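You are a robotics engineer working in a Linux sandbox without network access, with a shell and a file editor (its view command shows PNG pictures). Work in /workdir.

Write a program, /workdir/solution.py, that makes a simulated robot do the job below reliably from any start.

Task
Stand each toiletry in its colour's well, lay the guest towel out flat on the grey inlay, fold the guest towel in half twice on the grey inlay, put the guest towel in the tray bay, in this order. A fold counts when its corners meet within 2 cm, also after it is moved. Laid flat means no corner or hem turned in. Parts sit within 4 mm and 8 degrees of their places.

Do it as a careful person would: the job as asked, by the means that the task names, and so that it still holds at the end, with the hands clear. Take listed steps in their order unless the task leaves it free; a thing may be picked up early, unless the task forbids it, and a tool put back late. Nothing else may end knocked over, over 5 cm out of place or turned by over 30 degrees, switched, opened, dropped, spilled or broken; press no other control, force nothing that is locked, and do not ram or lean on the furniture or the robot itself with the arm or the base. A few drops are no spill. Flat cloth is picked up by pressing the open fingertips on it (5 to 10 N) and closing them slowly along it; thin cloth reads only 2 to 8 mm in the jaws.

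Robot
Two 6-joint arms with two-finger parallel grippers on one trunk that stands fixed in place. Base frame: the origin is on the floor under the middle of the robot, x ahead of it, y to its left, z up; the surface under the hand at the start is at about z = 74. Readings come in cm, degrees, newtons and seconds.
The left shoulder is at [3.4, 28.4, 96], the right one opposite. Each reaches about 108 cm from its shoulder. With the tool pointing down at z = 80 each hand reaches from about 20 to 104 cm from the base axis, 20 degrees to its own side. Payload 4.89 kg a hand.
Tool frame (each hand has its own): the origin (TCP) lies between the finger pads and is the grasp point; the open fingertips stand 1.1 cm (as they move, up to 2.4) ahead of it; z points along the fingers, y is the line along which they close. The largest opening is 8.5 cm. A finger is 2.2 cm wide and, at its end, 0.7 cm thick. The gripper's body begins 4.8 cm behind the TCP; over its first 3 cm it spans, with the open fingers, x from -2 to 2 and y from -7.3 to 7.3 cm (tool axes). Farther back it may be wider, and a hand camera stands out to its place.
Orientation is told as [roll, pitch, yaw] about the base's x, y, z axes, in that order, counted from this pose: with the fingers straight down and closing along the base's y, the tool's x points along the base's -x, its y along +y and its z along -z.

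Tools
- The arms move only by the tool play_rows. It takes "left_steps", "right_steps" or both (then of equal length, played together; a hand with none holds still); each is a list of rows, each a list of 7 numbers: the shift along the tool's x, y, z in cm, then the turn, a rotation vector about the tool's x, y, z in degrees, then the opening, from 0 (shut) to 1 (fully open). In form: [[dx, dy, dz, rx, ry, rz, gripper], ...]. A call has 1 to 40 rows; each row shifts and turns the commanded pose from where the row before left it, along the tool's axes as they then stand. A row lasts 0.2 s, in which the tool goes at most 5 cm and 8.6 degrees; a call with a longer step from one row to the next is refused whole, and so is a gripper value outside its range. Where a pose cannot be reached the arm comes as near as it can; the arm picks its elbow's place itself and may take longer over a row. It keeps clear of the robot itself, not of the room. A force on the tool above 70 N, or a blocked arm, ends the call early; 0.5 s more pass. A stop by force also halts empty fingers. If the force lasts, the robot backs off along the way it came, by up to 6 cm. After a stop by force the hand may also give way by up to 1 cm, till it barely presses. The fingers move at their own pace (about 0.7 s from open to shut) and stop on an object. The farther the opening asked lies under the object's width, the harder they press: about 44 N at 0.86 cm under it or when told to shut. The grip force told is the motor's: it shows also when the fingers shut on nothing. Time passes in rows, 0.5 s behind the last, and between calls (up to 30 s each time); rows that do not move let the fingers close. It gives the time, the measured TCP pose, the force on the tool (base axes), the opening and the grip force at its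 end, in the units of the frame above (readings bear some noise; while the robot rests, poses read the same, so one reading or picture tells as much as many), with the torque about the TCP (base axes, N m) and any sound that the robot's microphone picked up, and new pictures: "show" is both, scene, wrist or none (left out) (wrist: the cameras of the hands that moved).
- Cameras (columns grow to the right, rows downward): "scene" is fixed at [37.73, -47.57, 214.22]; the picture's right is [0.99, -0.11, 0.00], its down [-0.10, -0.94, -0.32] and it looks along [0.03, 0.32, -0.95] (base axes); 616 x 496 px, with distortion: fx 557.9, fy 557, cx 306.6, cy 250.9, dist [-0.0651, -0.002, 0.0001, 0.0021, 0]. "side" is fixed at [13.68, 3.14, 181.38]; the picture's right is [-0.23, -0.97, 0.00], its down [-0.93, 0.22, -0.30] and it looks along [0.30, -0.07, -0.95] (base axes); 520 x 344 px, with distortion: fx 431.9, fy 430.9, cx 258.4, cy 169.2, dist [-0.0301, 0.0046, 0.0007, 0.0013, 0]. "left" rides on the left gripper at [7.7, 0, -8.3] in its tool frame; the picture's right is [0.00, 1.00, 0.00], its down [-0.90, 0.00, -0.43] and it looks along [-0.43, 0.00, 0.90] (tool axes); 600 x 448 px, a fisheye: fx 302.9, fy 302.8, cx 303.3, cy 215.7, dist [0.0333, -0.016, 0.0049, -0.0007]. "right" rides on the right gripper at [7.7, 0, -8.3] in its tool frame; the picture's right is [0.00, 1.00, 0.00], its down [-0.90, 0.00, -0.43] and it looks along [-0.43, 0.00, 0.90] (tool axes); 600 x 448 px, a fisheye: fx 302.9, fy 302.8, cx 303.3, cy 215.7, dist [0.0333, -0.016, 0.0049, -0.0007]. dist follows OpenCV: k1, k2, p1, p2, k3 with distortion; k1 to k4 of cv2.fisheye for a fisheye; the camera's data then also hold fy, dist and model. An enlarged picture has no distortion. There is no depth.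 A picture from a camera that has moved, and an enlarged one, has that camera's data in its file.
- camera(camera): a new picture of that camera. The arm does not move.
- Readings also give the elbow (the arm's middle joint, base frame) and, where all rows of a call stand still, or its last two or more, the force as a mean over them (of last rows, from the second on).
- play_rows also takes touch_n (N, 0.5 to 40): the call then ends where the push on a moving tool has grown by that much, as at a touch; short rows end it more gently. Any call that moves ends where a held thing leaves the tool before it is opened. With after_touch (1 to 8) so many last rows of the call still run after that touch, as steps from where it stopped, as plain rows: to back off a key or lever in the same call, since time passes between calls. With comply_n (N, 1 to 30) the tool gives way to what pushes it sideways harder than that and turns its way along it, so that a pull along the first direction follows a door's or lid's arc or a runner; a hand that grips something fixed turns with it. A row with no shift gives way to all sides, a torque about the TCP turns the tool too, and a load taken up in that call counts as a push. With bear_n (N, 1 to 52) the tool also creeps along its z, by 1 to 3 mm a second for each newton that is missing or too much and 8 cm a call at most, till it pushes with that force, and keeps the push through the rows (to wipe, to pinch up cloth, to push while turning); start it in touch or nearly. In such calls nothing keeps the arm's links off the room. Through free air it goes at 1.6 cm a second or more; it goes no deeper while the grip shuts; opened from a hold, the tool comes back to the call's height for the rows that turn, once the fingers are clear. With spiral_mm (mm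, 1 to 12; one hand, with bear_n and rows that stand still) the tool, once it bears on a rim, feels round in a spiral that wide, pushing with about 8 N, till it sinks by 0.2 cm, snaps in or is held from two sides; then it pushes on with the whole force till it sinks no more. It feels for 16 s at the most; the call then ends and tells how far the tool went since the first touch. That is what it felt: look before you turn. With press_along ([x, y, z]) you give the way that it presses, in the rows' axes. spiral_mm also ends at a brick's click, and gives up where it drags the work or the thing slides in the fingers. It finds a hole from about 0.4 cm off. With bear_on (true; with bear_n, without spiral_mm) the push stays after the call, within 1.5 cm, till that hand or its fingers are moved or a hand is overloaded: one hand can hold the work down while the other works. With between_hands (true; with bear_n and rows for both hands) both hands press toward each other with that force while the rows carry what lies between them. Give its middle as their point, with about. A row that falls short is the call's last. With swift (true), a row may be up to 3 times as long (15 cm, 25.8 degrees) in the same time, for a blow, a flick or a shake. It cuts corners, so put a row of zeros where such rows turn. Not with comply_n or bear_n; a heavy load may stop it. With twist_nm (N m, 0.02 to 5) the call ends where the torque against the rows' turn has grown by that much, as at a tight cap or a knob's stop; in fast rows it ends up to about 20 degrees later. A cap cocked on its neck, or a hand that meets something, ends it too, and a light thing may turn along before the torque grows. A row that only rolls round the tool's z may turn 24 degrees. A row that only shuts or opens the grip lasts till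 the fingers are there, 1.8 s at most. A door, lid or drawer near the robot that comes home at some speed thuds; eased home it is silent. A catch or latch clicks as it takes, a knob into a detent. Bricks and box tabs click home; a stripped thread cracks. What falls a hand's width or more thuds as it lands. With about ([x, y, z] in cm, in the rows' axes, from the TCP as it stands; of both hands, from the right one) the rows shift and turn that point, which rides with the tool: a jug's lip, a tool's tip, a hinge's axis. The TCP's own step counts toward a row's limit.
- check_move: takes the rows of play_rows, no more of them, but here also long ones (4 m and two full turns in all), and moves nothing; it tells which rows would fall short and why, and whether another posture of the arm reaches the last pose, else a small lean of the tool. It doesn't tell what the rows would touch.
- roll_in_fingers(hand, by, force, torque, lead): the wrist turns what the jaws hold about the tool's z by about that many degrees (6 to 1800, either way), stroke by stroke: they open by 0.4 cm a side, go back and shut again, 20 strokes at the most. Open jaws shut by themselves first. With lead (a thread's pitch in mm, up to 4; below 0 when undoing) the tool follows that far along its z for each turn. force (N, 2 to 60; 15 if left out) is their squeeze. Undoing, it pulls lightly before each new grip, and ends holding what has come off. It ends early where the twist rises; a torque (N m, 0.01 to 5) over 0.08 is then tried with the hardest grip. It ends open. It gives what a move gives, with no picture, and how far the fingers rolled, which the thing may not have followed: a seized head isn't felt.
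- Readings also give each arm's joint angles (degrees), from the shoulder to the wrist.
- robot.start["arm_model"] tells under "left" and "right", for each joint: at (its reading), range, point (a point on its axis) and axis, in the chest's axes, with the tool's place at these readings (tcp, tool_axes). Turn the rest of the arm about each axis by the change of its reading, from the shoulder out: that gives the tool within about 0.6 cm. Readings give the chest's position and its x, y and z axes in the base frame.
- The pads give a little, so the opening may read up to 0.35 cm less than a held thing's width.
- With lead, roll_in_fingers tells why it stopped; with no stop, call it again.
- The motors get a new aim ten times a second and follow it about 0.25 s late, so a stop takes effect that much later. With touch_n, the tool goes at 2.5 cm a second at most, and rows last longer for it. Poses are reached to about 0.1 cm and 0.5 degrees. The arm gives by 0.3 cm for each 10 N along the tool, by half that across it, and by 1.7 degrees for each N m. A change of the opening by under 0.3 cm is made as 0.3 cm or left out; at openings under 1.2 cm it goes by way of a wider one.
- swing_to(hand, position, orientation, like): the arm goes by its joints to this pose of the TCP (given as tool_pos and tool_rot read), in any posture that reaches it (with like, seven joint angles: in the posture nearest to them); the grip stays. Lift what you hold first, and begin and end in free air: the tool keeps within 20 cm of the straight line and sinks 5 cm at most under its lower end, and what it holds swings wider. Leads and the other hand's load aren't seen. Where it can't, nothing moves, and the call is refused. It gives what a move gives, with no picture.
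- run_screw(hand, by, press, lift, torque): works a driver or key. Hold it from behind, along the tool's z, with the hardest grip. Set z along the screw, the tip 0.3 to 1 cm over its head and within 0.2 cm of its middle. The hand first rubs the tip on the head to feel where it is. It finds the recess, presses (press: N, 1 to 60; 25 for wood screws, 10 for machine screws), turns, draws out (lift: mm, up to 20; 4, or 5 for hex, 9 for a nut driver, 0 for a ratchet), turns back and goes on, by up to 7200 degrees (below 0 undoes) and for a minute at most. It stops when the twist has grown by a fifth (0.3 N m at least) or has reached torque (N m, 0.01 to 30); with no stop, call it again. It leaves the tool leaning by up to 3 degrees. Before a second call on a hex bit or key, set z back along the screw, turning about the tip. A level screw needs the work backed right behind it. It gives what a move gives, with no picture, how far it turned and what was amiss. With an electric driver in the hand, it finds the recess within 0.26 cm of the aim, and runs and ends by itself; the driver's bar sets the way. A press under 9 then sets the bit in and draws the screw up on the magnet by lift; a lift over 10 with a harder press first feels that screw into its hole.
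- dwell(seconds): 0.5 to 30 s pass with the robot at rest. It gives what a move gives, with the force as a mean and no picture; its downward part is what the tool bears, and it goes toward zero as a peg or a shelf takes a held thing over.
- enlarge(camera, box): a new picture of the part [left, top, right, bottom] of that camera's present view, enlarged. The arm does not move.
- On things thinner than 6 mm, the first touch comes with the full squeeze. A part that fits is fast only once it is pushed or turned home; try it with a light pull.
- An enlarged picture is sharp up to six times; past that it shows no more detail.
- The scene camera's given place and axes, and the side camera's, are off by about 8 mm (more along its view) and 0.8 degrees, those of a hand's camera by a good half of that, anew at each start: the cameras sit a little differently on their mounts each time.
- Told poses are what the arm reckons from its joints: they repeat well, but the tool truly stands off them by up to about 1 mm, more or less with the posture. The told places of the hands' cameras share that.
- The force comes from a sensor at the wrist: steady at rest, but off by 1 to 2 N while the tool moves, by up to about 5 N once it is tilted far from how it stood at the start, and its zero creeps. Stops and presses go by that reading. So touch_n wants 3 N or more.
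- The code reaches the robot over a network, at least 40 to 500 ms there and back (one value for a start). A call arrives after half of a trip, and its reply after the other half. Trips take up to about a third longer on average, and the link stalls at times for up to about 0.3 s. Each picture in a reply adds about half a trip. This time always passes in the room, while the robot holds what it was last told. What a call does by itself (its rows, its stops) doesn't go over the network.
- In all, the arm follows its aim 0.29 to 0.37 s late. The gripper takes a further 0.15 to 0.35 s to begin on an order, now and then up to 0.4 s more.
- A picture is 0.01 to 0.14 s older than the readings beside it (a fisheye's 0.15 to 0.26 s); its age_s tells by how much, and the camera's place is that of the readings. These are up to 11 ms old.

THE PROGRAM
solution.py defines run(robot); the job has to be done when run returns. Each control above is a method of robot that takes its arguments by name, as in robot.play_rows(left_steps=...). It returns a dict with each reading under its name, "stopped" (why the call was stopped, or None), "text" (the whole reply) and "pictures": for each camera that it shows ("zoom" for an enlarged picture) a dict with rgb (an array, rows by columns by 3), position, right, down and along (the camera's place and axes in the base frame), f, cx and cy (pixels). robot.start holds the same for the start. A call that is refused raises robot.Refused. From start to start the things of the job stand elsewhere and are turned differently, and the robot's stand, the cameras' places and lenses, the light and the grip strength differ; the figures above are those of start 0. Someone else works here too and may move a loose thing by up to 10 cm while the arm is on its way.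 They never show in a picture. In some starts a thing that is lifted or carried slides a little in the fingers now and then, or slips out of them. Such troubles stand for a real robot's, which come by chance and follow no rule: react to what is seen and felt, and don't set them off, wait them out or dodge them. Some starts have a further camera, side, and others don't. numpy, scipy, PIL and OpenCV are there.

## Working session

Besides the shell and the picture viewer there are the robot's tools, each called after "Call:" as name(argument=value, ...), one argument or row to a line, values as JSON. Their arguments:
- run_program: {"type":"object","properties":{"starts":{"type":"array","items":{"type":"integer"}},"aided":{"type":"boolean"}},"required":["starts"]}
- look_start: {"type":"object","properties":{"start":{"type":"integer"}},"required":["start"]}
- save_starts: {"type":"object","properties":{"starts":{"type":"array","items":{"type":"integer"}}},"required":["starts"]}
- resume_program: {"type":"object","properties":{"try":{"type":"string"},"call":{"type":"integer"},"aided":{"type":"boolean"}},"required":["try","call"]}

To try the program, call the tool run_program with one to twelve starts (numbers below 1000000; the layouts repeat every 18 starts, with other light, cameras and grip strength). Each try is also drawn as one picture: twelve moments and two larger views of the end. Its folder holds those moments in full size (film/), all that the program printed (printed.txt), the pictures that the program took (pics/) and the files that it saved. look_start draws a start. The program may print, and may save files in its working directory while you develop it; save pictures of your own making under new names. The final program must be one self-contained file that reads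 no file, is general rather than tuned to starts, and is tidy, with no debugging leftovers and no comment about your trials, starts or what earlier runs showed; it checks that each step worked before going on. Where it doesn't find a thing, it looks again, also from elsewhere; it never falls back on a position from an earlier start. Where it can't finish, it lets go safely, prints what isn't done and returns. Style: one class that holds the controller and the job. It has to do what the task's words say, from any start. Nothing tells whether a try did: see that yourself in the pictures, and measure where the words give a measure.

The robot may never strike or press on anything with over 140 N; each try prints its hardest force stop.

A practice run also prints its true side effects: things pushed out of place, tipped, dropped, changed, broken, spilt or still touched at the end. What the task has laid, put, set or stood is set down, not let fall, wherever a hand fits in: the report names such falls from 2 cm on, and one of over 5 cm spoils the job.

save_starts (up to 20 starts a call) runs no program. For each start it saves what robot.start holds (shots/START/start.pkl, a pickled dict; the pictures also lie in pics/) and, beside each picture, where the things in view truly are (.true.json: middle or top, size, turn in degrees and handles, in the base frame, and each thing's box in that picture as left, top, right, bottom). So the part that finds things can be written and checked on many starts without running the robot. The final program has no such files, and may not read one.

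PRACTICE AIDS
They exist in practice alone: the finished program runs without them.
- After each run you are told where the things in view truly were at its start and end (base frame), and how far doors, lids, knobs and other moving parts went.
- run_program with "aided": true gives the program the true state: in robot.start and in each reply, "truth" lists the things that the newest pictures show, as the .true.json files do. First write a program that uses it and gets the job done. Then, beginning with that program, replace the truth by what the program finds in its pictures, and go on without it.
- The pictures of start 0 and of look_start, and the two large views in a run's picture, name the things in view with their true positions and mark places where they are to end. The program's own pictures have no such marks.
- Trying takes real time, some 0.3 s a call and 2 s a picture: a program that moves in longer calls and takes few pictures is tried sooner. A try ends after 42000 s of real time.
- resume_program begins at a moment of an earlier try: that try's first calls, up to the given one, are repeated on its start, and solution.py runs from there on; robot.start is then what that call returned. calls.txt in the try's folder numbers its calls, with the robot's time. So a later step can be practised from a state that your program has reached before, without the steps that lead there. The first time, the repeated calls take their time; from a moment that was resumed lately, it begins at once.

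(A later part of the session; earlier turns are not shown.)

```bash
cd /workdir/dev; cat p3_towel.py | head -520
```

```text
    # ---------------------------------------------------------------- seeing the towel

    def see_towel(self, views, height=0.5):
        """Maps the towel: its pink, joined across the white stripes."""
        rgb, seen = self.top_view(views, height)
        wells = self.tray_part(WELL_Y - 3, [TRAY_HALF[0], 5.4])
        pink = grown(grown((self.likeness(rgb, TOWEL_COLOUR) > 0.5) & ~wells, -0.25), 0.25)
        self.towel = ndimage.binary_fill_holes(largest_part(grown(grown(pink, 1.5), -1.5)))
        self.stripes = self.towel & ~pink & seen & (rgb.min(axis=-1) > 0.7)
        self.shades = rgb[..., 1] * self.towel
        self.bare = grown(seen, -1.5) & ~self.towel

    def outline(self):
        """The towel's outline, anticlockwise, with a point for each cell's length."""
        require(self.towel.sum() * CELL ** 2 > 30, "the towel is not in sight")
        cells = cv2.findContours(np.uint8(self.towel), cv2.RETR_EXTERNAL, cv2.CHAIN_APPROX_NONE)[0][0]
        points = ndimage.gaussian_filter1d(from_cells(cells[:, 0, ::-1]), 1, axis=0, mode="wrap")
        along = np.cumsum(span(points, np.roll(points, 1, axis=0)))
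        return np.transpose([np.interp(np.arange(0, along[-1], CELL), along, values, period=along[-1])
                             for values in points.T])

    def towel_corners(self):
        """The outline's corners. A true corner that lies flat has a flaw below 1."""
        outline, corners = self.outline(), []
        back, ahead = (np.roll(outline, cells, axis=0) - outline for cells in (20, -20))
        angles = (bearing(back.T) - bearing(ahead.T)) % 360
        for index in np.flatnonzero((angles == ndimage.minimum_filter1d(angles, 41, mode="wrap"))
                                    & (angles < 135)):
            peak = outline[index]
            hems = [outline.take(index + way * np.arange(8, 36), axis=0, mode="wrap") for way in (1, -1)]
            right, left = (unit(hem[14:].mean(axis=0) - hem[:14].mean(axis=0)) for hem in hems)
            angle = (bearing(left) - bearing(right)) % 360
            reach = np.linalg.lstsq(np.c_[right, -left], np.mean(hems[1] - hems[0], axis=0), rcond=None)[0]
            tip = hems[0].mean(axis=0) + reach[0] * right
            flaw = max(span(tip, peak) / 0.9, abs(angle - 90) / 18)
            inward = unit(back[index] + ahead[index])
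            corners.append(Corner(tip if span(tip, peak) < 2.2 and abs(angle - 90) < 18 else peak, inward, (right, left), flaw,
                                  self.stripe_lean(peak, inward)))
        require(corners, "the towel shows no corner")
        return corners

    def stripe_lean(self, tip, inward):
        """Near 1 if a stripe runs along the hem on the right of a corner, near -1 if on its left."""
        points = self.map_points[self.stripes & (span(self.map_points, tip) < 6)]
        if len(points) * CELL ** 2 < 2:
            return 0.0
        return np.corrcoef(points @ inward, points @ [inward[1], -inward[0]])[0, 1]

    def inspect_towel(self, lie):
        """Maps the towel from above its middle and each of the places where its corners should be."""
        far, right = lie.size[0] - 20, min(19 - lie.size[1], -4)
        views = []
        for places in (((-9, 33 - lie.size[1] / 2), (far, right)), ((far, 23), (far - 4, -13)),
                       ((-14, 23), (-14, right))):
            views += self.look_from(**{hand: (*place, 24, -90 * SIDE[hand], 18)
                                       for hand, place in zip(HANDS, places)})
        self.see_towel(views, 0.5 * lie.layers)

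    def outermost(self):
        """The outline's four outermost points, anticlockwise from the near right one."""
        outline, ways = self.outline(), rectangle([0, 0], 1)
        return outline[np.argmax(outline @ ways.T, axis=0)] + 0.16 * ways

    def squared(self, lie, area, slack=0.0):
        """The four corners, if the towel lies in an area as the rectangle it should be, else None."""
        quad, play = self.outermost(), lie.play + slack
        shape = map_polygon(quad)
        ragged = self.towel & ~grown(shape, play) | grown(shape, -play) & self.bare
        misfit = np.abs(span(quad, np.roll(quad, -1, axis=0)) - np.tile(lie.size, 2)).max()
        turned_in = lie is FLAT and sum(corner.flaw < play for corner in self.towel_corners()) < 4
        inside = map_value(grown(area, play - FLAT.play), quad).all()
        return quad if inside and misfit < play and not (ragged.any() or turned_in) else None

    def stripe_end(self, corner, toward):
        """At a corner of a short hem: how far the top layer's stripe ends short of the layers
        under it, and how far it runs inside the corner."""
        along = unit(toward - corner)
        inward = np.array([along[1], -along[0]])
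        inward *= np.sign((self.map_points[self.towel].mean(axis=0) - corner) @ inward)
        points = corner + np.mgrid[-2:5:0.1, 0:6:0.1].transpose(1, 2, 0) @ [along, inward]
        shades = sample(self.shades, to_cells(points)[..., ::-1])
        pink, white = np.percentile(shades[-15:], [50, 92])
        require(white > 1.08 * pink, "a corner of the towel does not show its stripe")
        stripe = np.clip(1.6 * (shades - pink) / (white - pink) - 0.3, 0, 1)
        columns = np.arange(stripe.shape[1])
        stripe *= np.abs(columns - ndimage.uniform_filter1d(stripe[-20:-10].mean(axis=0), 12).argmax()) < 11
        change = np.abs(stripe[3:-15] - stripe[:-18]).sum(axis=1)
        end = np.flatnonzero((change == ndimage.maximum_filter1d(change, 7)) & (change > 3)).max(initial=0)
        edge = np.argmax(map_value(self.towel, points)[:, :35].any(axis=1))
        return 0.1 * np.array([end + 1.5 - edge,
                               np.average(columns, weights=stripe[end + 4:end + 10].sum(axis=0) + 1e-6)])

    def stripe_margins(self, hem):
        return np.array([self.stripe_end(*hem)[1], self.stripe_end(*hem[::-1])[1]])

    # ---------------------------------------------------------------- handling cloth

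    def fingertips(self, hand):
        place, axes = self.pose(hand)
        return place + tip_ahead(0) * axes[:, 2]

    def spacing(self):
        return span(*map(self.fingertips, HANDS))

    def fingertips_at(self, hand, point, axes):
        """The pose with the shut fingers' tips at a point, turned as far as the arm's reach needs."""
        arm = self.arm(hand, point, axes)
        axes = axes @ turn(UP, arm.roll - np.clip(arm.roll, -168, 168))
        for angle in range(0, 45, 2):
            leaning = turn(turn(UP, arm.heading)[:, 1], -angle) @ axes
            place = point - tip_ahead(0) * leaning[:, 2]
            if self.arm(hand, place, leaning).stretch < 80:
                break
        return place, leaning

    def pinch(self, grasps, opening=HEM_OPENING, layers=1):
        """Presses the fingertips on the cloth and shuts them, the inner finger keeping its place."""
        self.opening.update(dict.fromkeys(grasps, opening))
        widths = np.linspace(opening, 0.5 * max(layers - 2, 0), 11)
        goals, rows = {}, {}
        for hand, (spot, axes, inward, self.slant[hand]) in grasps.items():
            closing = axes[:, 1] * np.sign(axes[:2, 1] @ inward) / 2
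            height = max(LAYER * layers - opening * closing[2], (opening + 1.4) * closing[2]) + 1.0
            between = raised(spot - opening * closing[:2], map_value(self.ground(), spot) + height)
            goals[hand] = self.fingertips_at(hand, between, axes)
            stride = (widths[0] - widths[1]) * closing * [1, 1, -1] @ goals[hand][1]
            rows[hand] = ([[0] * 6 + [opening]] * 8
                          + [[*stride, 0, 0, 0, width] for width in widths[1:]] + [[0] * 7] * 4)
        self.travel(goals)
        self.opening.update(dict.fromkeys(grasps, 0))
        self.play(rows, bear_n=PINCH_FORCE)
        self.check_hold(grasps, layers)

    def holds_cloth(self, hand, layers=1):
        return self.opening[hand] == 0 and self.width(hand) > np.interp(layers, [1, 2, 4], [0.14, 0.46, 0.72])

    def check_hold(self, hands=HANDS, layers=1):
        for hand in hands:
            require(self.holds_cloth(hand, layers), f"the {hand} hand has no good hold of the towel")

    def can_pinch(self, grasp):
        """Whether both fingers find level ground, within reach and clear of the wells and walls."""
        soles = placed([*grasp.spot, bearing(grasp.inward)],
                       rectangle([-HEM_OPENING / 2, 0], [HEM_OPENING / 2 + 1.4, 1.4]))
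        x, y = soles.T
        return (FRONT_EDGE - 2 < x.min() and x.max() < 32 and self.tray[1] < y.min() and y.max() < 33
                and np.ptp(self.ground()[map_polygon(soles)]) < 0.3)

    @staticmethod
    def cloth_grasp(spot, inward, along, lean):
        """A grasp that shuts inward, the outer finger lower. The cloth is to be pulled along."""
        across = np.cross(raised(inward, 0), UP)
        yaw = bearing(across if across[:2] @ along > 0 else -across)
        return Grasp(spot, turn(across, lean) @ attitude(yaw), inward, wrap(yaw - bearing(along)))

    def corner_grasp(self, corner, toward=None):
        """Takes a flat corner across its long hem, any other across its tip. None if there is no room."""
        if toward is None:
            toward = corner.tip + corner.hems[int(corner.short_hem_right > 0)]
        along, inward = sorted(corner.hems, key=lambda hem: hem @ (corner.tip - toward))
        lean = self.chance.uniform(7, 12)
        grasps = [self.cloth_grasp(corner.tip + inset * along + HEM_DEPTH * inward, inward, along, lean)
                  for inset in (1.5, 2.2, 3.0) if corner.flaw < CLEAN]
        grasps.append(self.cloth_grasp(corner.tip + TIP_DEPTH * corner.inward, corner.inward, along, lean))
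        return next(filter(self.can_pinch, grasps), None)

    def release(self, hands, opening=4.0, onward=(0, 0)):
        """Lets go of cloth, stroking it onward as the fingers rise."""
        self.grip(hands, opening, rows=3)
        way = [{hand: self.fingertips_at(hand, self.fingertips(hand) + raised(by, lift), self.pose(hand)[1])
                for hand in hands} for by, lift in ((0.4 * np.array(onward), 1.5), (onward, 7))]
        if not self.attempt(self.move, *way, speed=7):
            self.shift(hands, [-2, 0, 6], speed=7)

    def abreast(self, x, z, spacing):
        """Poses of both hands, side by side over what board and tray leave free of the inlay."""
        left = self.map_points[self.board][:, 1].min(initial=INLAY_HALF[1])
        right = self.map_points[self.tray_part(0, TRAY_HALF + FINGER_ROOM)][:, 1].max(initial=-INLAY_HALF[1])
        middle = min(max((left + right) / 2, right + TOWEL_LONG / 2 + 1.2), 2)
        return {hand: self.fingertips_at(hand, np.array([x, middle + side * spacing / 2, z]),
                                         attitude(self.slant[hand] - 90 * side))
                for hand, side in SIDE.items()}

    def tension(self):
        self.rest()
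        way = unit(self.pose("left")[0] - self.pose("right")[0])
        return (self.force("right") - self.force("left")) @ way / 2

    def stretch(self, z):
        """Holds the towel up and parts the hands till it is taut. Returns their spacing."""
        spacing = np.clip(self.spacing() - 3, 20, 38)
        self.move(self.abreast(-8, z, spacing), smooth=5)
        slack, pull = self.tension(), 0
        while spacing < TOWEL_LONG and pull < 2:
            spacing += 1.5 if pull < 0.6 else 0.6
            self.move(self.abreast(-8, z, spacing), speed=5, smooth=1)
            pull = self.tension() - slack
        self.check_hold()
        return spacing - np.interp(pull, [3, 8], [0, 0.7])

    def drag_over_edge(self, z, spacing, end):
        """Hangs the towel in front of the table and draws it up over the edge, which trails it flat."""
        way = [(FRONT_EDGE - 5, z), (FRONT_EDGE - 5, z - 18), (0, 6), (end, 1.0)]
        poses = [self.abreast(*point, spacing) for point in way]
        self.move(*poses[:2], smooth=5)
        self.move(*poses[2:], speed=15, smooth=3)
        self.check_hold()

    def trail_out(self, hand, way=HIGH_TRAIL):
        """Hangs the towel from one hand and trails it sideways over the inlay."""
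        side, slant = SIDE[hand], turn(UP, -self.slant[hand])
        poses = [{hand: ([-6, y * side, z], attitude(yaw * side, pitch) @ slant)}
                 for (y, z), yaw, pitch in zip(way, (-60, -75, -90), (-25, -10, 0))]
        lifted = self.fingertips_at(hand, self.fingertips(hand) + 9 * UP, self.pose(hand)[1])
        self.move({hand: lifted}, poses[0], speed=20, smooth=6)
        self.move(*poses[1:], speed=15, smooth=6)
        self.check_hold([hand])

    def hand_over(self, hand):
        """Leaves the towel to the other hand."""
        self.grip([hand], 4.0)
        self.shift([hand], 5 * UP)
        self.stand_aside(hand)

    def put_towel_down(self):
        """Ends a step that went wrong with the towel on the inlay and both hands free."""
        aloft = [hand for hand in HANDS if self.holds_cloth(hand) and self.fingertips(hand)[2] > 4]
        for hand in aloft[:1]:
            self.hand_over(OTHER[hand])
            self.trail_out(hand)
            self.move({hand: ([6, 11 * SIDE[hand], 5], self.pose(hand)[1])}, speed=12)
        for hand in HANDS:
            if self.opening[hand] == 0:
                self.release([hand])

    # ---------------------------------------------------------------- spreading the towel

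    def first_corner(self, corners):
        """The corner most likely to be a true and free one, else any place to take the towel by."""
        middle = self.map_points[self.towel].mean(axis=0)
        corners = sorted(corners, key=lambda c: c.flaw - span(c.tip, middle + [1.5, 0])
                         - 3 * abs(c.short_hem_right) - self.variety * self.chance.random())
        for spot in sorted(self.map_points[grown(self.towel, -2)][::40], key=np.linalg.norm):
            corners.append(Corner(spot, CIRCLE[0], CIRCLE[[-3, 3]], np.inf, 0))
        corner = next(filter(self.corner_grasp, corners), None)
        require(corner, "the towel is out of reach")
        return corner

    def take_corner(self, hand, station, near, reach, toward=None):
        """Looks from a station for the corner nearest to a place, and pinches it up."""
        for _ in range(3):
            self.see_towel(self.look_from(**{hand: station}))
            corner = min(self.towel_corners(), key=lambda corner: span(corner.tip, near))
            grasp = self.corner_grasp(corner, toward)
            require(grasp and span(corner.tip, near) < reach, "the towel shows no corner to take")
            if self.attempt(self.pinch, {hand: grasp}):
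                return corner
            self.release([hand])
        raise RuntimeError("the towel's corner cannot be pinched up")

    def take_end(self, hand):
        """Trails the towel from one hand, lower if it hangs short, and takes its end with the other."""
        side, other = SIDE[hand], OTHER[hand]
        station = (-6, -side, 20, 90 * side, 5)
        self.trail_out(hand)
        self.see_towel(self.look_from(**{other: station}))
        if (side * self.map_points[self.towel][:, 1] > 13).all():
            self.stand_aside(other)
            self.trail_out(hand, LOW_TRAIL)
        return self.take_corner(other, station, (-6, -40 * side), 56)

    def unfold(self, corners):
        """From any heap to a hold on both corners of a long hem, by way of the diagonal."""
        corner = self.first_corner(corners)
        self.variety += 2
        hand = "left" if corner.tip[1] > -20 else "right"
        self.stand_aside(OTHER[hand])
        self.pinch({hand: self.corner_grasp(corner)})
        for _ in range(4):
            end = self.take_end(hand)
            spacing = self.stretch(30)
            if spacing > TOWEL_LONG - 1:
                break
            self.hand_over(hand)
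            hand, corner = OTHER[hand], end
        else:
            raise RuntimeError("the towel's opposite corners were not found")

        self.drag_over_edge(30, spacing, 12)
        hand = "left" if corner.short_hem_right + end.short_hem_right / 2 > -0.1 else "right"
        side = SIDE[hand]
        self.release([hand])
        self.take_corner(hand, (-3, 10 * side, 20, 0, 10), (-13, 11 * side), 9,
                         toward=self.fingertips(OTHER[hand])[:2])

    def long_hem(self, corners):
        """Grasps for both hands at the two corners of a long hem, the nearer hem first, or None."""
        flat = [corner for corner in corners if corner.flaw < 2 * CLEAN]
        pairs = [(left, right) for left, right in product(flat, flat)
                 if left.tip[1] - right.tip[1] > 30 and 39 < span(left.tip, right.tip) < TOWEL_LONG + 1.5
                 and left.short_hem_right * right.short_hem_right < -0.3]
        for left, right in sorted(pairs, key=lambda pair: pair[0].tip[0] + pair[1].tip[0]):
            grasps = {"left": self.corner_grasp(left, right.tip), "right": self.corner_grasp(right, left.tip)}
            if all(grasps.values()):
                return grasps
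        return None

    def lay_out(self, corners):
        """Takes the towel by the corners of a long hem and lays it on the inlay."""
        grasps = self.long_hem(corners)
        if grasps and self.relays < 4:
            self.pinch(grasps)
            self.relays += 1
        else:
            self.relays = 0
            self.unfold(corners)
        self.drag_over_edge(35, self.stretch(35), 10)
        self.release(HANDS, 2.8, (4, 0))

    def spread_towel(self):
        """Lays the towel out till it is seen flat on the inlay. Returns its corners."""
        self.relays = self.variety = 0
        area = self.inlay & ~self.tray_part(0, TRAY_HALF + FINGER_ROOM)
        for lays in range(12):
            self.inspect_towel(FLAT)
            quad = self.squared(FLAT, area, np.clip(0.15 * (lays - 2), 0, 0.6))
            if quad is not None:
                return quad
            if not self.attempt(self.lay_out, self.towel_corners()):
                self.free_hands()
        raise RuntimeError("the towel does not come to lie flat")

    # ---------------------------------------------------------------- folding and stowing

    @staticmethod
    def edge(start, end):
        """The frame of an edge: its start and its heading."""
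        return np.array([*start, bearing(end - start)])

    @staticmethod
    def edge_grasps(edge, inset, length, depth, lean):
        """Both hands' grasps at an edge, the left one near its start. Depth and lean count leftward."""
        tilt = turn(UP, edge[2]) @ turn([1, 0, 0], lean)
        return {hand: Grasp(placed(edge, [along, depth]), tilt @ FINGERS_DOWN, depth * tilt[:2, 1], 0)
                for hand, along in zip(HANDS, (inset, inset + length))}

    def measure_towel(self, lie, slack=0.0):
        self.inspect_towel(lie)
        quad = self.squared(lie, self.inlay, slack)
        require(quad is not None, "the towel does not lie square on the inlay")
        return quad

    def take_edge(self, fold, quad):
        """Pinches up the edge that is to be folded over. Returns where the corners lay last."""
        for lean in fold.leans:
            start, end = quad[fold.edge]
            room = map_value(distance_from(self.tray_part(0, TRAY_HALF + [2, 0])), quad[fold.edge]).min()
            opening = np.clip(abs(fold.depth) + room - 1.6, abs(fold.depth), fold.opening)
            grasps = self.edge_grasps(self.edge(start, end), fold.inset, span(start, end) - 2 * fold.inset,
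                                      fold.depth, lean)
            if self.attempt(self.pinch, grasps, opening, fold.lie.layers):
                return quad
            self.release(HANDS, opening)
            quad = self.measure_towel(fold.lie, 0.6)
        raise RuntimeError("the towel's edge cannot be pinched up")

    def fold_over(self, fold, quad, shift):
        """Lays the held edge on the opposite one, shifted along it. The hem falls open beyond the
        fingers, less far where they hold little of it."""
        source, target = self.edge(*quad[fold.edge]), self.edge(*quad[fold.onto])
        target[:2] = placed(target, [shift, 0])
        onward = unit(target[:2] - source[:2])
        way, low = span(source[:2], target[:2]) - 2 * abs(fold.depth), LAYER + fold.lie.layers
        farther = {hand: (np.interp(self.width(hand), [0.3, 0.42], [0.6, 0]) - overhang) * onward
                   for hand, overhang in zip(HANDS, fold.overhangs)}
        waypoints = []
        for share, height in ((0.1, 0.1 * way + 0.8), (0.45, 0.42 * way + 1), (0.6, 0.42 * way + 1),
                              (0.97, low + 2.5), (1, low)):
            grasps = self.edge_grasps(source + share * (target - source), fold.inset, self.spacing(),
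                                      (1 - share) * fold.depth,
                                      (1 - share) * fold.leans[0] + share * fold.end_lean)
            waypoints.append({
                hand: self.fingertips_at(hand, raised(grasp.spot + share * farther[hand], height), grasp.axes)
                for hand, grasp in grasps.items()})
        self.move(*waypoints, speed=12, smooth=3)
        self.check_hold()
        self.release(HANDS, 2.5, 4 * onward)

    def fold_once(self, flat, limit):
        """Folds the right half over the left, set off by what the second fold will take up."""
        right, left = (self.stripe_margins(flat[hem]).mean() for hem in (FIRST_FOLD.edge, FIRST_FOLD.onto))
        flat = self.take_edge(FIRST_FOLD, flat)
        self.fold_over(FIRST_FOLD, flat, -1.05)
        half = self.measure_towel(HALVED)
        overshoots = right - self.stripe_margins(flat[FIRST_FOLD.onto])
        require(np.abs(overshoots).max() < limit - 0.65 and abs(half - flat)[NEAR_LEFT, 0] < limit,
                "the corners do not meet after the first fold")
        return Half(half, flat[NEAR_LEFT], left, overshoots)

    def fold_again(self, half, limit):
        """Folds the far half over the near one. Returns the outline's corners, and how far the
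        two inner layers reach beyond the top layer's short hem."""
        quad = self.take_edge(SECOND_FOLD, half.quad)
        near, far = self.stripe_margins(quad[FIRST_FOLD.onto]) + half.overshoots / 2
        self.fold_over(SECOND_FOLD, quad, near - far + 0.2)
        quad = self.measure_towel(QUARTERED)
        lag, margin = self.stripe_end(*quad[FIRST_FOLD.onto])
        top = quad[NEAR_LEFT] + [lag - 0.2, half.margin - margin]
        lowest = half.lowest_corner + [0.45, -0.1]
        inner = np.array([lowest[1], top[1]]) + half.overshoots
        corners = np.array([lowest, top, *([quad[NEAR_LEFT, 0], y] for y in inner)])
        require(span(corners[:, None], corners).max() < limit, "the corners do not meet after the second fold")
        return quad, inner - top[1]

    def crease_grasp(self, frame, lean):
        ahead, left = turn(UP, frame[2])[:2, :2].T
        return self.cloth_grasp(frame[:2], -ahead, left, lean)

    def take_crease(self, quad):
        """Pinches up the middle of the folded towel's crease. Returns that place and its heading."""
        for more_lean in (0, 4, -4):
            frame = self.edge(quad[[FAR_LEFT, FAR_RIGHT]].mean(axis=0), quad[FAR_RIGHT]) + [0, 0, 90]
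            frame[:2] = placed(frame, [-CREASE_DEPTH, 0])
            self.stand_aside("left")
            grasp = self.crease_grasp(frame, CREASE_LEAN + more_lean)
            if self.attempt(self.pinch, {"right": grasp}, CREASE_OPENING, QUARTERED.layers):
                return frame
            self.release(["right"], CREASE_OPENING)
            quad = self.measure_towel(QUARTERED, 0.6)
        raise RuntimeError("the towel's crease cannot be pinched up")

    def look_at_tray(self):
        """Finds the tray anew from above its wells, and returns the views that this took."""
        views = []
        for lost in (self.tray is None, True):
            if lost:
                views += self.look_from(right=(0, -INLAY_HALF[1] - 17, 27, 90, 18))
                require(self.find_tray(views[-1]), "the tray is not in sight")
            x, y = placed(self.tray, [0, WELL_Y + 1])
            views += self.look_from(right=(x, max(y, RIGHT_WALL + 12.5), 20, 90 + self.tray[2], 24))
            if self.find_tray(views[-1]):
                return views
        raise RuntimeError("the tray's wells are not in sight")

    def stow(self, quad):
        """Tows the folded towel by its crease, round a bend and over the tray's rim into the bay."""
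        def stage(place, heading, height, lean):
            grasp = self.crease_grasp(np.array([*place, heading]), lean)
            return {"right": self.fingertips_at("right", raised(place, height), grasp.axes)}

        self.look_at_tray()
        start = self.take_crease(quad)
        bend = [stage(placed(start, 11 * (way[::-1] - [0, 1])), start[2] - bearing(way), 4,
                      max(CREASE_LEAN - bearing(way), TOW_LEAN)) for way in CIRCLE[1:8]]
        crossing = [stage(placed(self.tray, [0, BAY_Y + y]), self.tray[2] - 90, height, lean)
                    for y, height, lean in ((18, 6, TOW_LEAN), (11, 6, TOW_LEAN), (5, 4.5, TOW_LEAN),
                                            (-2, 3.2, TOW_LEAN), (-4.6, 2.6, 5))]
        self.move(*bend, crossing[0], speed=10, smooth=3)
        self.check_hold(["right"], layers=3)
        self.move(*crossing[1:], speed=7, smooth=3)
        self.release(["right"])

    def gap_in_bay(self, overhangs):
        """How far the stowed towel's corners lie apart: towing draws the top layer back."""
        x, y = placed(self.tray, [0, BAY_Y])
        views = [self.look_from(right=(x + ahead, y + left, 24, 90, 18))[0]
                 for ahead, left in ((-8, -3), (9, -3), (10, 12))]
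        self.see_towel(views, TRAY_FLOOR + 2)
        quad = self.squared(STOWED, self.tray_part(BAY_Y, BAY_HALF - 0.6))
        require(quad is not None, "the towel does not lie square in the bay")
        lag = self.stripe_end(quad[FAR_LEFT], quad[FAR_RIGHT])[0]
        return np.hypot(lag, np.abs(overhangs - 0.4).max())

    # ---------------------------------------------------------------- the job

    def see_to_towel(self, limit):
        """One go at the towel, which ends early where corners lie farther apart than the limit."""
        self.corner_gap = np.inf
        half = self.fold_once(self.spread_towel(), limit)
        quad, overhangs = self.fold_again(half, limit + 0.1)
        self.stow(quad)
        self.corner_gap = self.gap_in_bay(overhangs)
        require(self.corner_gap < limit, "the corners have parted on the way to the bay")

    def work(self):
        """Does the job. Returns what is left undone."""
        if not any(self.attempt(self.calibrate, height) for height in (30, 36, 25)):
            return ["everything, as the inlay was not found"]
        self.stand_toiletries()
        if self.tray is not None and self.bottles.keys() <= self.seated:
            for allowance in (-0.3, -0.3, -0.25, -0.2, -0.15, -0.1, 0, 0.2, 2):
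                if self.reading["t"] > PATIENCE or self.attempt(self.see_to_towel, CORNER_LIMIT + allowance):
                    break
                self.free_hands()
            self.stand_toiletries()
        for hand in HANDS:
            self.attempt(self.stand_aside, hand, always=True)
        undone = [f"the {name} toiletry in its well" for name in TOILETRIES if name not in self.seated]
        return undone + ["the towel, folded twice, in the bay"] * bool(self.corner_gap > CORNER_LIMIT)


def run(robot):
    undone = Housekeeper(robot).work()
    print("Not done: " + "; ".join(undone) if undone else "The job is done.")
```

```bash
cd /workdir/dev; cat p0_head.py
```

```text
"""Stands the toiletries in their wells, then spreads, folds and stows the guest towel.

Lengths are in cm, angles in degrees, forces in newtons. Places are told in the table frame: the
base's axes, with the origin on the middle of the grey inlay. A pose is a pair (place, tool axes).
"""
from collections import namedtuple
from itertools import product
from types import SimpleNamespace

import cv2
import numpy as np
from scipy import ndimage
from scipy.optimize import least_squares, minimize
from scipy.spatial.transform import Rotation

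# The robot.
HANDS = ("left", "right")
SIDE = {"left": 1, "right": -1}
OTHER = {"left": "right", "right": "left"}
OPEN = 8.5
ROW_SECONDS, PATIENCE = 0.2, 5000
UP = np.array([0.0, 0.0, 1.0])
FINGERS_DOWN = np.diag([-1.0, 1.0, -1.0])
CAMERA_BOX = np.array(list(product((6.0, 7.5, 9.0, 10.2), (-2.2, -0.7, 0.7, 2.2), (-7.6, -9.6, -11.6))))

# The work station.
TABLE_HEIGHT = 74.0
INLAY_HALF = np.array([19.0, 25.0])
FRONT_EDGE, LEFT_WALL, RIGHT_WALL = -22.0, 55.5, -61.5
SILL_X, SILL_Z = 24.0, 55.0
BOARD_TOP = 0.9

# Maps of the table top: rows run along x, columns along y.
CELL = 0.2
MAP_CORNER = np.array([-30.0, -64.0])
MAP_SHAPE = (380, 610)
PATCH = 160
CIRCLE = np.array([(np.cos(angle), np.sin(angle)) for angle in np.radians(np.arange(0, 360, 15))])

# The toiletries. A colour is a hue, its spread, and its least strength before grey and before wood.
Colour = namedtuple("Colour", "hue spread on_grey on_wood")
Kind = namedtuple("Kind", "radius height colour")
TOILETRIES = {
    "green": Kind(1.5, 4.8, Colour(-136, 30, 0.17, 0.17)),
    "yellow": Kind(1.2, 7.2, Colour(-80, 12, 0.30, 0.55)),
    "purple": Kind(1.8, 5.6, Colour(58, 24, 0.17, 0.17)),
    "pink": Kind(1.3, 6.8, Colour(8, 22, 0.13, 0.15)),
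    "blue": Kind(1.6, 7.0, Colour(143, 28, 0.22, 0.18)),
    "orange": Kind(1.4, 7.6, Colour(-47, 18, 0.30, 0.60)),
}
CAP_HEIGHT, CAP_SHARE = 1.5, 0.58
LABEL_BELOW_SHOULDER = np.array([2.35, 0.5])
SQUEEZE, RELEASE_SLACK = 0.9, 1.2
BY_THE_ENDS = ("left", "right")
Bottle = namedtuple("Bottle", "name foot axis")

# The tray, from its middle. The wells lie along its x in the order of TOILETRIES.
TRAY_HALF, TRAY_TOP, TRAY_FLOOR = np.array([15.0, 13.5]), 2.2, 0.6
WELL_X = {name: 4.9 * (index - 2.5) for index, name in enumerate(TOILETRIES)}
WELL_Y, WELL_PLAY, TAG_Y, TAG_HALF = -8.5, 0.08, -11.9, np.array([1.0, 1.3])
BAY_Y, BAY_HALF = 3.4, np.array([14.3, 9.4])

# The towel.
TOWEL_LONG, LAYER, HEAP_HEIGHT = 45.0, 0.6, 7.0
HEM_DEPTH, TIP_DEPTH, HEM_OPENING, PINCH_FORCE = 2.8, 3.3, 3.9, 10
FINGER_ROOM, CLEAN = 1.9, 1.2
HIGH_TRAIL, LOW_TRAIL = ((-7, 56), (9, 46), (26, 31)), ((-13, 42), (2, 32), (26, 16))
TOWEL_COLOUR = Colour(3, 24, 0.11, 0.11)
Corner = namedtuple("Corner", "tip inward hems flaw short_hem_right")
NEAR_RIGHT, FAR_RIGHT, FAR_LEFT, NEAR_LEFT = range(4)
Grasp = namedtuple("Grasp", "spot axes inward slant")

# The rectangles that the towel makes, and how both hands take and lay its edge for each fold.
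Lie = namedtuple("Lie", "layers size play")
FLAT, HALVED = Lie(1, (29.4, 44.6), 1.2), Lie(2, (30.2, 21.3), 2.0)
QUARTERED, STOWED = Lie(4, (14.7, 22.0), 2.4), Lie(4, (21.5, 14.9), 2.4)
Fold = namedtuple("Fold", "lie edge onto inset depth opening leans overhangs end_lean")
FIRST_FOLD = Fold(FLAT, [NEAR_RIGHT, FAR_RIGHT], [NEAR_LEFT, FAR_LEFT],
                  1.3, 2.8, 3.9, (6, 8, 4), (2.9, 2.95), 0)
SECOND_FOLD = Fold(HALVED, [FAR_LEFT, FAR_RIGHT], [NEAR_LEFT, NEAR_RIGHT],
                   1.8, -3.2, 4.6, (-10, -14, -17), (2.8, 2.8), 25)
Half = namedtuple("Half", "quad lowest_corner margin overshoots")
CORNER_LIMIT = 2.0
CREASE_DEPTH, CREASE_OPENING, CREASE_LEAN, TOW_LEAN = 3.5, 5.0, 25, -12


def unit(vector):
    vector = np.asarray(vector, float)
    return vector / (np.linalg.norm(vector, axis=-1, keepdims=True) + 1e-12)


def span(a, b):
    return np.linalg.norm(np.subtract(a, b), axis=-1)


def wrap(angle, period=360):
    return (angle + period / 2) % period - period / 2


def bearing(vector):
    return np.degrees(np.arctan2(vector[1], vector[0]))


def turn(axis, angle):
    return Rotation.from_rotvec(unit(axis) * np.radians(angle)).as_matrix()


def raised(points, height):
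    """Points of the table's plane, put at a height."""
    points = np.asarray(points, float)[..., :2]
    return np.concatenate([points, np.full_like(points[..., :1], height)], -1)


def attitude(yaw=0.0, pitch=0.0):
    """Tool axes: fingers down, swung toward the hand's camera by pitch, then turned by yaw."""
    return turn(UP, yaw) @ turn([0, 1, 0], pitch) @ FINGERS_DOWN


def tip_ahead(opening):
    """How far the fingertips stand ahead of the TCP."""
    return np.sqrt(5.75 ** 2 - (opening / 2 - 0.57) ** 2) - 3.3


def rectangle(middle, half):
    return np.array([[-1, -1], [1, -1], [1, 1], [-1, 1]]) * half + middle


def placed(frame, points):
    """Table places of points that are given in a frame (x, y, yaw)."""
    return np.asarray(points) @ turn(UP, frame[2])[:2, :2].T + frame[:2]


def to_cells(points):
    return (np.asarray(points)[..., :2] - MAP_CORNER) / CELL


def from_cells(cells):
    return np.asarray(cells) * CELL + MAP_CORNER


def map_value(grid, points):
    cells = np.clip(np.rint(to_cells(points)).astype(int), 0, np.subtract(MAP_SHAPE, 1))
    return grid[cells[..., 0], cells[..., 1]]


def map_polygon(points):
    """The convex hull of the points as a mask on the map."""
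    hull = cv2.convexHull(np.rint(to_cells(points).reshape(-1, 2)[:, ::-1] * 16).astype(np.int32))
    return cv2.fillConvexPoly(np.zeros(MAP_SHAPE, np.uint8), hull, 1, shift=4) > 0


def distance_from(mask):
    return cv2.distanceTransform(np.uint8(~mask), cv2.DIST_L2, 5) * CELL


def grown(mask, by):
    """A mask on the map, widened or (below zero) narrowed."""
    return distance_from(mask) <= by if by >= 0 else distance_from(~mask) > -by


def largest_part(mask):
    labels, count = ndimage.label(mask)
    return labels == 1 + np.argmax(np.bincount(labels.ravel())[1:]) if count else mask


def sample(image, pixels):
    flat = pixels.reshape(-1, pixels.shape[-2], 2).astype(np.float32)
    values = cv2.remap(image, flat, None, cv2.INTER_LINEAR)
    return values.reshape(pixels.shape[:-1] + image.shape[2:])


def tint(rgb):
    """Hue and strength of colours that are told relative to the inlay's grey."""
    red, green, blue = np.moveaxis(np.log(np.maximum(rgb, 1e-3)), -1, 0)
    return np.degrees(np.arctan2(blue - green, red - green)), np.hypot(red - green, blue - green)


def descend(cost, start, steps):
    """The nearest minimum of a cost, sought with first steps of the given sizes."""
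    simplex = np.vstack([np.zeros(len(steps)), np.eye(len(steps))])
    options = dict(initial_simplex=simplex, xatol=0.06, fatol=np.inf, maxfev=200)
    return start + steps * minimize(lambda x: cost(start + steps * x), simplex[0],
                                    method="Nelder-Mead", options=options).x


def require(condition, complaint):
    """Ends the present step, which its caller may try anew."""
    if not condition:
        raise RuntimeError(complaint)


class Housekeeper:
    """The controller of both arms, and the job."""

    def __init__(self, robot):
        self.robot = robot
        self.reading = robot.start
        hands_middle = np.mean([robot.start[hand + "_tool_pos"] for hand in HANDS], axis=0)
        self.origin = raised(hands_middle, TABLE_HEIGHT)
        self.opening = {hand: OPEN for hand in HANDS}
        self.mount_error = {hand: np.zeros(6) for hand in HANDS}
        self.grey = {hand: np.full(3, 170.0) for hand in HANDS}
        self.map_points = from_cells(np.moveaxis(np.indices(MAP_SHAPE), 0, -1))
        self.towel = np.zeros(MAP_SHAPE, bool)
        self.bare = np.zeros(MAP_SHAPE, bool)
        self.stripes = np.zeros(MAP_SHAPE, bool)
        self.shades = np.zeros(MAP_SHAPE, np.float32)
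        self.board = np.zeros(MAP_SHAPE, bool)
        self.clutter = np.zeros(MAP_SHAPE, bool)
        self.inlay = map_polygon(rectangle([0, 0], INLAY_HALF))
        self.tray = None
        self.bottles = {}
        self.seated = set()
        self.held = dict.fromkeys(HANDS)
        self.slant = dict.fromkeys(HANDS, 0.0)
        self.setbacks = dict.fromkeys(TOILETRIES, 0)
        self.relays = self.variety = 0
        self.corner_gap = np.inf
        self.chance = np.random.default_rng(0)

    # ---------------------------------------------------------------- moving

    def pose(self, hand):
        axes = Rotation.from_euler("xyz", self.reading[hand + "_tool_rot"], degrees=True)
        return self.reading[hand + "_tool_pos"] - self.origin, axes.as_matrix() @ FINGERS_DOWN

    def width(self, hand):
        return self.reading[hand + "_grip_width"]

    def force(self, hand):
        return np.array(self.reading[hand + "_wrist_force"])

    def arm(self, hand, place, axes):
        """The arm's posture for a pose: heading, stretch, wrist angles and the wrist's housings."""
        base = np.add(self.robot.start["arm_model"][hand]["point"][0],
                      self.reading["chest position"]) - self.origin
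        wrist = place - 24.2 * axes[:, 2]
        offset = np.arcsin(13.4 / max(span(wrist[:2], base[:2]), 14.0))
        heading = bearing(wrist - base) + SIDE[hand] * np.degrees(offset)
        across = turn(UP, heading)[:, 1]
        ahead = unit(np.cross(axes[:, 2], across))
        knee = wrist - 10.0 * ahead
        outward = SIDE[hand] * across
        housings = np.array([wrist, knee, knee + 13.4 * outward])
        x, y, z = housings.T
        return SimpleNamespace(
            heading=heading,
            stretch=span(housings[2], base),
            bend=np.degrees(np.arcsin(np.clip(axes[:, 2] @ outward, -1, 1))),
            roll=np.degrees(np.arctan2(-axes[:, 1] @ ahead, -axes[:, 0] @ ahead)),
            housings=housings,
            wall=np.min([LEFT_WALL - y, y - RIGHT_WALL, np.maximum(SILL_X - x, SILL_Z - z)]))

    def coordinates(self, hand, place, axes):
        """A pose as place, lean and yaw; between such, the wrist stays inside its range."""
        place = np.asarray(place, float)
        lean = unit(np.cross(-UP, axes[:, 2])) * np.arccos(np.clip(-axes[2, 2], -1, 1))
        yaw = bearing(Rotation.from_rotvec(-lean).apply(-axes[:, 0]))
        heading = self.arm(hand, place, axes).heading
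        return np.array([*place, *np.degrees(lean[:2]), heading + wrap(yaw - heading)])

    @staticmethod
    def pose_at(coordinates):
        lean = Rotation.from_rotvec(np.radians([*coordinates[3:5], 0.0])).as_matrix()
        return coordinates[:3], lean @ attitude(coordinates[5])

    def play(self, rows, **options):
        """Plays rows whose last number is the opening in cm. Returns why they stopped, if so."""
        for first in range(0, len(next(iter(rows.values()))), 40):
            steps = {hand + "_steps": [[*map(float, row[:6]), float(row[6]) / OPEN]
                                       for row in rows[hand][first:first + 40]] for hand in rows}
            self.reading = self.robot.play_rows(**steps, **options)
            if self.reading["stopped"]:
                break
        return self.reading["stopped"]

    def move(self, *waypoints, speed=22.0, smooth=2, **options):
        """Goes through waypoints, each a dict of poses by hand. Tells whether a touch ended it."""
        hands = list(waypoints[0])
        path = [np.array([self.coordinates(hand, *self.pose(hand)) for hand in hands])]
        for waypoint in waypoints:
            require(all(self.arm(hand, *waypoint[hand]).wall > 6.2 for hand in hands), "a wall is in the way")
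            goal = np.array([self.coordinates(hand, *waypoint[hand]) for hand in hands])
            count = max(span(goal[:, :3], path[-1][:, :3]).max() / (speed * ROW_SECONDS),
                        span(goal[:, 3:], path[-1][:, 3:]).max() / 7.5, 1)
            path += list(np.linspace(path[-1], goal, int(np.ceil(count)) + 1)[1:])
        path = path[:1] * (smooth - 1) + path + path[-1:] * (smooth - 1)
        path = [np.mean(path[i:i + smooth], axis=0) for i in range(len(path) - smooth + 1)]
        rows = {hand: [] for hand in hands}
        while len(path) > 1:
            steps = [self.step(self.pose_at(a), self.pose_at(b)) for a, b in zip(*path[:2])]
            if max(np.linalg.norm(step[3:]) for step in steps) > 8.5:
                path.insert(1, (path[0] + path[1]) / 2)
                continue
            path.pop(0)
            for hand, step in zip(hands, steps):
                rows[hand].append([*step, self.opening[hand]])
        stopped = self.play(rows, **options)
        require(not stopped or "touch_n" in options and "left the tool" not in stopped, stopped)
        for hand in [] if stopped else hands:
            miss = self.step(self.pose(hand), waypoints[-1][hand])
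            require(span(miss[:3], 0) < 1.8 and span(miss[3:], 0) < 5, f"the {hand} arm fell short")
        return bool(stopped)

    @staticmethod
    def step(start, end):
        turning = Rotation.from_matrix(start[1].T @ end[1]).as_rotvec()
        return np.array([*(start[1].T @ (end[0] - start[0])), *np.degrees(turning)])

    def shift(self, hands, by, **options):
        poses = {hand: self.pose(hand) for hand in hands}
        return self.move({hand: (place + by, axes) for hand, (place, axes) in poses.items()},
                         **options)

    def grip(self, hands, opening, rows=1):
        steps = {hand: [[0] * 6 + [width] for width in
                        np.linspace(self.opening[hand], opening, rows + 1)[1:]] for hand in hands}
        self.opening.update(dict.fromkeys(hands, opening))
        self.play(steps)

    def rest(self, rows=2):
        self.play({hand: [[0] * 6 + [self.opening[hand]]] * rows for hand in HANDS})

    @staticmethod
    def gripper_shape(opening):
        """Points on the gripper in the tool frame, by finger, section and point."""
        tip, half = tip_ahead(opening), opening / 2
        cuts = np.array([(tip, 1.1, half, half + 0.75), (tip - 3.7, 1.15, half, half + 1.5),
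                         (tip - 4.6, 1.95, half - 0.2, half + 3.1),
                         (-7.8, 2.0, 0.0, 5.6 + 0.4 * half), (-10.0, 3.6, 0.0, 4.6 + 0.3 * half),
                         (-22.0, 3.8, 0.0, 3.8)])
        z, wide, inner, outer = np.linspace(cuts[:-1], cuts[1:], 7).transpose(2, 1, 0)
        outline = list(product((-1, 0, 1), (0, 0.33, 0.67, 1)))
        return np.array([np.concatenate(
            [np.stack([x * wide, side * (inner + y * (outer - inner)), z], -1) for x, y in outline],
            axis=1) for side in (1, -1)])

    # ---------------------------------------------------------------- seeing

    def look(self, hand):
        return self.view_of(hand, self.robot.camera(camera=hand)["pictures"][hand])

    def view_of(self, hand, picture):
        """A picture with its camera's true place, what the fingers leave free, and true colours."""
        view = SimpleNamespace(hand=hand, picture=picture)
        self.mount(view, self.mount_error[hand])
        free = np.zeros(picture["rgb"].shape[:2], np.uint8)
        cv2.circle(free, (int(picture["cx"]), int(picture["cy"])), 335, 1, -1)
        place, axes = self.pose(hand)
        free[int(self.project(view, place + axes @ [3.7, 0, -6.0])[1]):] = 0
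        for finger in self.gripper_shape(self.width(hand)):
            for section in finger[:3]:
                pixels = self.project(view, place + section @ axes.T).astype(np.int32)
                cv2.fillConvexPoly(free, cv2.convexHull(pixels), 0)
        view.free = cv2.erode(free, np.ones((7, 7)), borderValue=0).astype(np.float32)
        self.balance(view)
        behind = self.locate(view, np.indices(free.shape[::-1]).T, 0)
        on_grey = (np.abs(behind[..., :2]) < INLAY_HALF - 0.4).all(axis=-1)
        on_grey |= map_value(grown(self.board, -1), behind)
        view.colours = {name: self.likeness(view.rgb, kind.colour, on_grey) * view.free
                        for name, kind in TOILETRIES.items()}
        return view

    def balance(self, view):
        """Tells a view's colours relative to the inlay's grey. Overexposed pink gets its red back."""
        raw = cv2.GaussianBlur(view.picture["rgb"].astype(np.float32), (0, 0), 0.7) + 4
        inlay = np.mgrid[-17:17:0.5, -23:20:0.5].transpose(1, 2, 0)
        pixels = self.project(view, raised(inlay, 0))
        colours = np.maximum(sample(raw, pixels), 60)
        redness = ndimage.maximum_filter(np.log(colours[..., 0] / colours[..., 1]), 5)
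        usable = (sample(view.free, pixels) > 0.99) & (colours.min(axis=-1) > 60)
        colours, redness = colours[usable], redness[usable]
        if len(colours) > 600 and np.percentile(redness, 8) < 0.13:
            colours = colours[redness < np.percentile(redness, 8) + 0.05]
            peaks = colours.max(axis=1)
            self.grey[view.hand] = np.median(colours[peaks <= max(np.percentile(peaks, 5), 255)], axis=0)
        grey = self.grey[view.hand]
        view.rgb = (raw / grey).astype(np.float32)
        red, green, blue = np.moveaxis(view.rgb, -1, 0)
        level = raw[..., 1] * max(grey[0] / grey[1], 1)
        pale = (level < 249) & (raw[..., 0] > 256) & ((blue > 0.97 * green) | (raw[..., 2] > 256))
        red[pale] = np.maximum(red, 1.35 * green)[pale]
        view.blank = cv2.morphologyEx(np.float32(level > 244), cv2.MORPH_OPEN, np.ones((21, 21)))
        view.blank = cv2.dilate(view.blank, np.ones((5, 5)))

    @staticmethod
    def likeness(rgb, colour, on_grey=True):
        """From 0 to 1, how well pixels agree with a colour."""
        hue, strength = tint(rgb)
        least = np.where(on_grey, colour.on_grey, colour.on_wood).astype(np.float32)
        return (np.clip((colour.spread - np.abs(wrap(hue - colour.hue))) / 6 + 0.5, 0, 1)
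                * np.clip(2.5 * strength / least - 2, 0, 1) * (rgb.max(axis=-1) > 0.16))

    def mount(self, view, error):
        told = np.column_stack([view.picture[key] for key in ("right", "down", "along")])
        view.place = view.picture["position"] + told @ error[:3] - self.origin
        view.axes = told @ Rotation.from_rotvec(np.radians(error[3:])).as_matrix()

    @staticmethod
    def project(view, points):
        lens = view.picture
        local = (points - view.place) @ view.axes
        off_axis = np.hypot(local[..., 0], local[..., 1]) + 1e-9
        angle = np.minimum(np.arctan2(off_axis, local[..., 2]), 1.5)
        scale = angle * np.polyval([*lens["dist"][::-1], 1], angle ** 2) / off_axis
        return (lens["cx"], lens["cy"]) + local[..., :2] * scale[..., None] * (lens["f"], lens["fy"])

    @staticmethod
    def locate(view, pixels, height):
        """Where the rays of pixels meet a level plane."""
        lens = view.picture
        flat = (np.asarray(pixels, float) - (lens["cx"], lens["cy"])) / (lens["f"], lens["fy"])
        angle = bent = np.linalg.norm(flat, axis=-1, keepdims=True) + 1e-9
        for _ in range(5):
            angle = bent / np.polyval([*lens["dist"][::-1], 1], angle ** 2)
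        rays = np.concatenate([flat / bent * np.sin(angle), np.cos(angle)], -1) @ view.axes.T
        return view.place + rays * (height - view.place[2]) / np.minimum(rays[..., 2:], -1e-3)

    def top_view(self, views, height):
        """The map's colours, each from the steepest view of it, and the mask of what is clearly seen."""
        points = raised(self.map_points, height)
        rgb, best = np.full(MAP_SHAPE + (3,), 0.01, np.float32), np.zeros(MAP_SHAPE)
        seen = np.zeros(MAP_SHAPE, bool)
        for view in views:
            pixels = self.project(view, points)
            steep, blank = unit(view.place - points)[..., 2], sample(view.blank, pixels) > 0
            merit = (steep - 0.3 * blank) * (steep > 0.5) * (sample(view.free, pixels) > 0.99)
            better = merit > best
            rgb[better], seen[better], best[better] = sample(view.rgb, pixels)[better], ~blank[better], merit[better]
        return rgb, seen

    def find_inlay(self, views):
        """Moves the origin to the grey rectangle in the wood. Tells whether there is one."""
        rgb = self.top_view(views, 0)[0]
        warmth = np.clip(np.log(rgb[..., 0] / rgb[..., 2]) - 0.22, -0.2, 0.2) * (rgb.min(axis=-1) > 0.3)
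        inner = np.pad(np.zeros(np.rint(2 * INLAY_HALF / CELL).astype(int) - 20), 10,
                       constant_values=-1)
        pattern = np.pad(inner, 10, constant_values=1).astype(np.float32)
        match = cv2.filter2D(warmth, -1, pattern / np.abs(pattern).sum(),
                             borderType=cv2.BORDER_CONSTANT)
        if match.max() < 0.05:
            return False
        self.origin = self.origin + raised(self.map_points[match == match.max()][0], 0)
        return True

    def inlay_edges(self, view, middle, yaw, reach):
        """Pixels on the inlay's rim, each with that side's normal and the pixels per cm across."""
        found = []
        across = np.arange(-reach - 0.8, reach + 0.81, 0.05)
        for normal in np.array([[1, 0], [-1, 0], [0, 1], [0, -1]]):
            length = INLAY_HALF @ np.abs(normal[::-1]) - 1
            along = np.arange(-length, length, 0.1)[:, None, None] * normal[::-1]
            points = raised(normal * INLAY_HALF + along + across[:, None] * normal, 0)
            pixels = self.project(view, points @ turn(UP, yaw).T + raised(middle, 0))
            colours = ndimage.uniform_filter1d(sample(view.rgb, pixels), 5, axis=0)[2::5]
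            slopes = ndimage.gaussian_filter1d(colours[..., 0] - colours[..., 2], 3, order=1)
            for line, colour, slope in zip(pixels[2::5], colours, slopes):
                k = 16 + np.argmax(slope[16:-16])
                if colour[k - 14:k + 15].min() < 0.25 or slope[k] <= max(slope[k - 1], slope[k + 1]):
                    continue
                red, green, blue = np.log(colour[k + 10] / colour[k - 10])
                if red - blue > 0.15 and 0.3 < (green - blue) / (red - blue) < 1.1 and abs(green) < 0.3:
                    low, peak, high = slope[k - 1:k + 2]
                    stride = line[k + 1] - line[k]
                    pixel = line[k] + stride * (high - low) / (4 * peak - 2 * low - 2 * high)
                    found.append([*pixel, *normal, np.linalg.norm(stride) / 0.05])
        return np.reshape(found, (-1, 5))

    def fit_mount(self, views):
        """Fits a hand camera's mounting error and the inlay's middle to the inlay's rim."""
        def misfit(guess):
            parts = [guess[:6], guess[9:]]
            for view, edge in zip(views, edges):
                self.mount(view, guess[:6])
                points = self.locate(view, edge[:, :2], 0) - raised(guess[6:8], 0)
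                out = ((points @ turn(UP, guess[8]))[:, :2] * edge[:, 2:4]).sum(axis=1)
                parts.append((out - np.abs(edge[:, 2:4]) @ INLAY_HALF) * edge[:, 4] - guess[9])
            return np.concatenate(parts)

        best = np.zeros(10)
        for reach in (2.2, 0.6):
            for view in views:
                self.mount(view, best[:6])
            edges = [self.inlay_edges(view, best[6:8], best[8], reach) for view in views]
            fit = least_squares(misfit, best, loss="soft_l1", f_scale=0.3)
            best = fit.x
        require(len(fit.fun) > 200 and np.median(np.abs(fit.fun)) < 0.8, "the inlay is not clear")
        return best[:6], best[6:8]

    def calibrate(self, height):
        """Finds the inlay, and from several views of it how the cameras sit on the hands."""
        def both_look(x, y, z, yaw, pitch):
            self.move({hand: ([x, side * y, z], attitude(side * yaw, pitch))
                       for hand, side in SIDE.items()})
            return [self.look(hand) for hand in HANDS]

        views = both_look(0, 20, height, 0, 15)
        require(self.find_inlay(views), "the inlay is not in sight")
        for station in ((-1, 17, 26, 70, 35), (-12, 18, 16, 0, 10), (-1, 21, 26, -80, 10)):
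            views += both_look(*station)
        middles = []
        for hand in HANDS:
            self.mount_error[hand], middle = self.fit_mount([v for v in views if v.hand == hand])
            middles.append(middle)
        self.origin = self.origin + raised(np.mean(middles, axis=0), 0)
```

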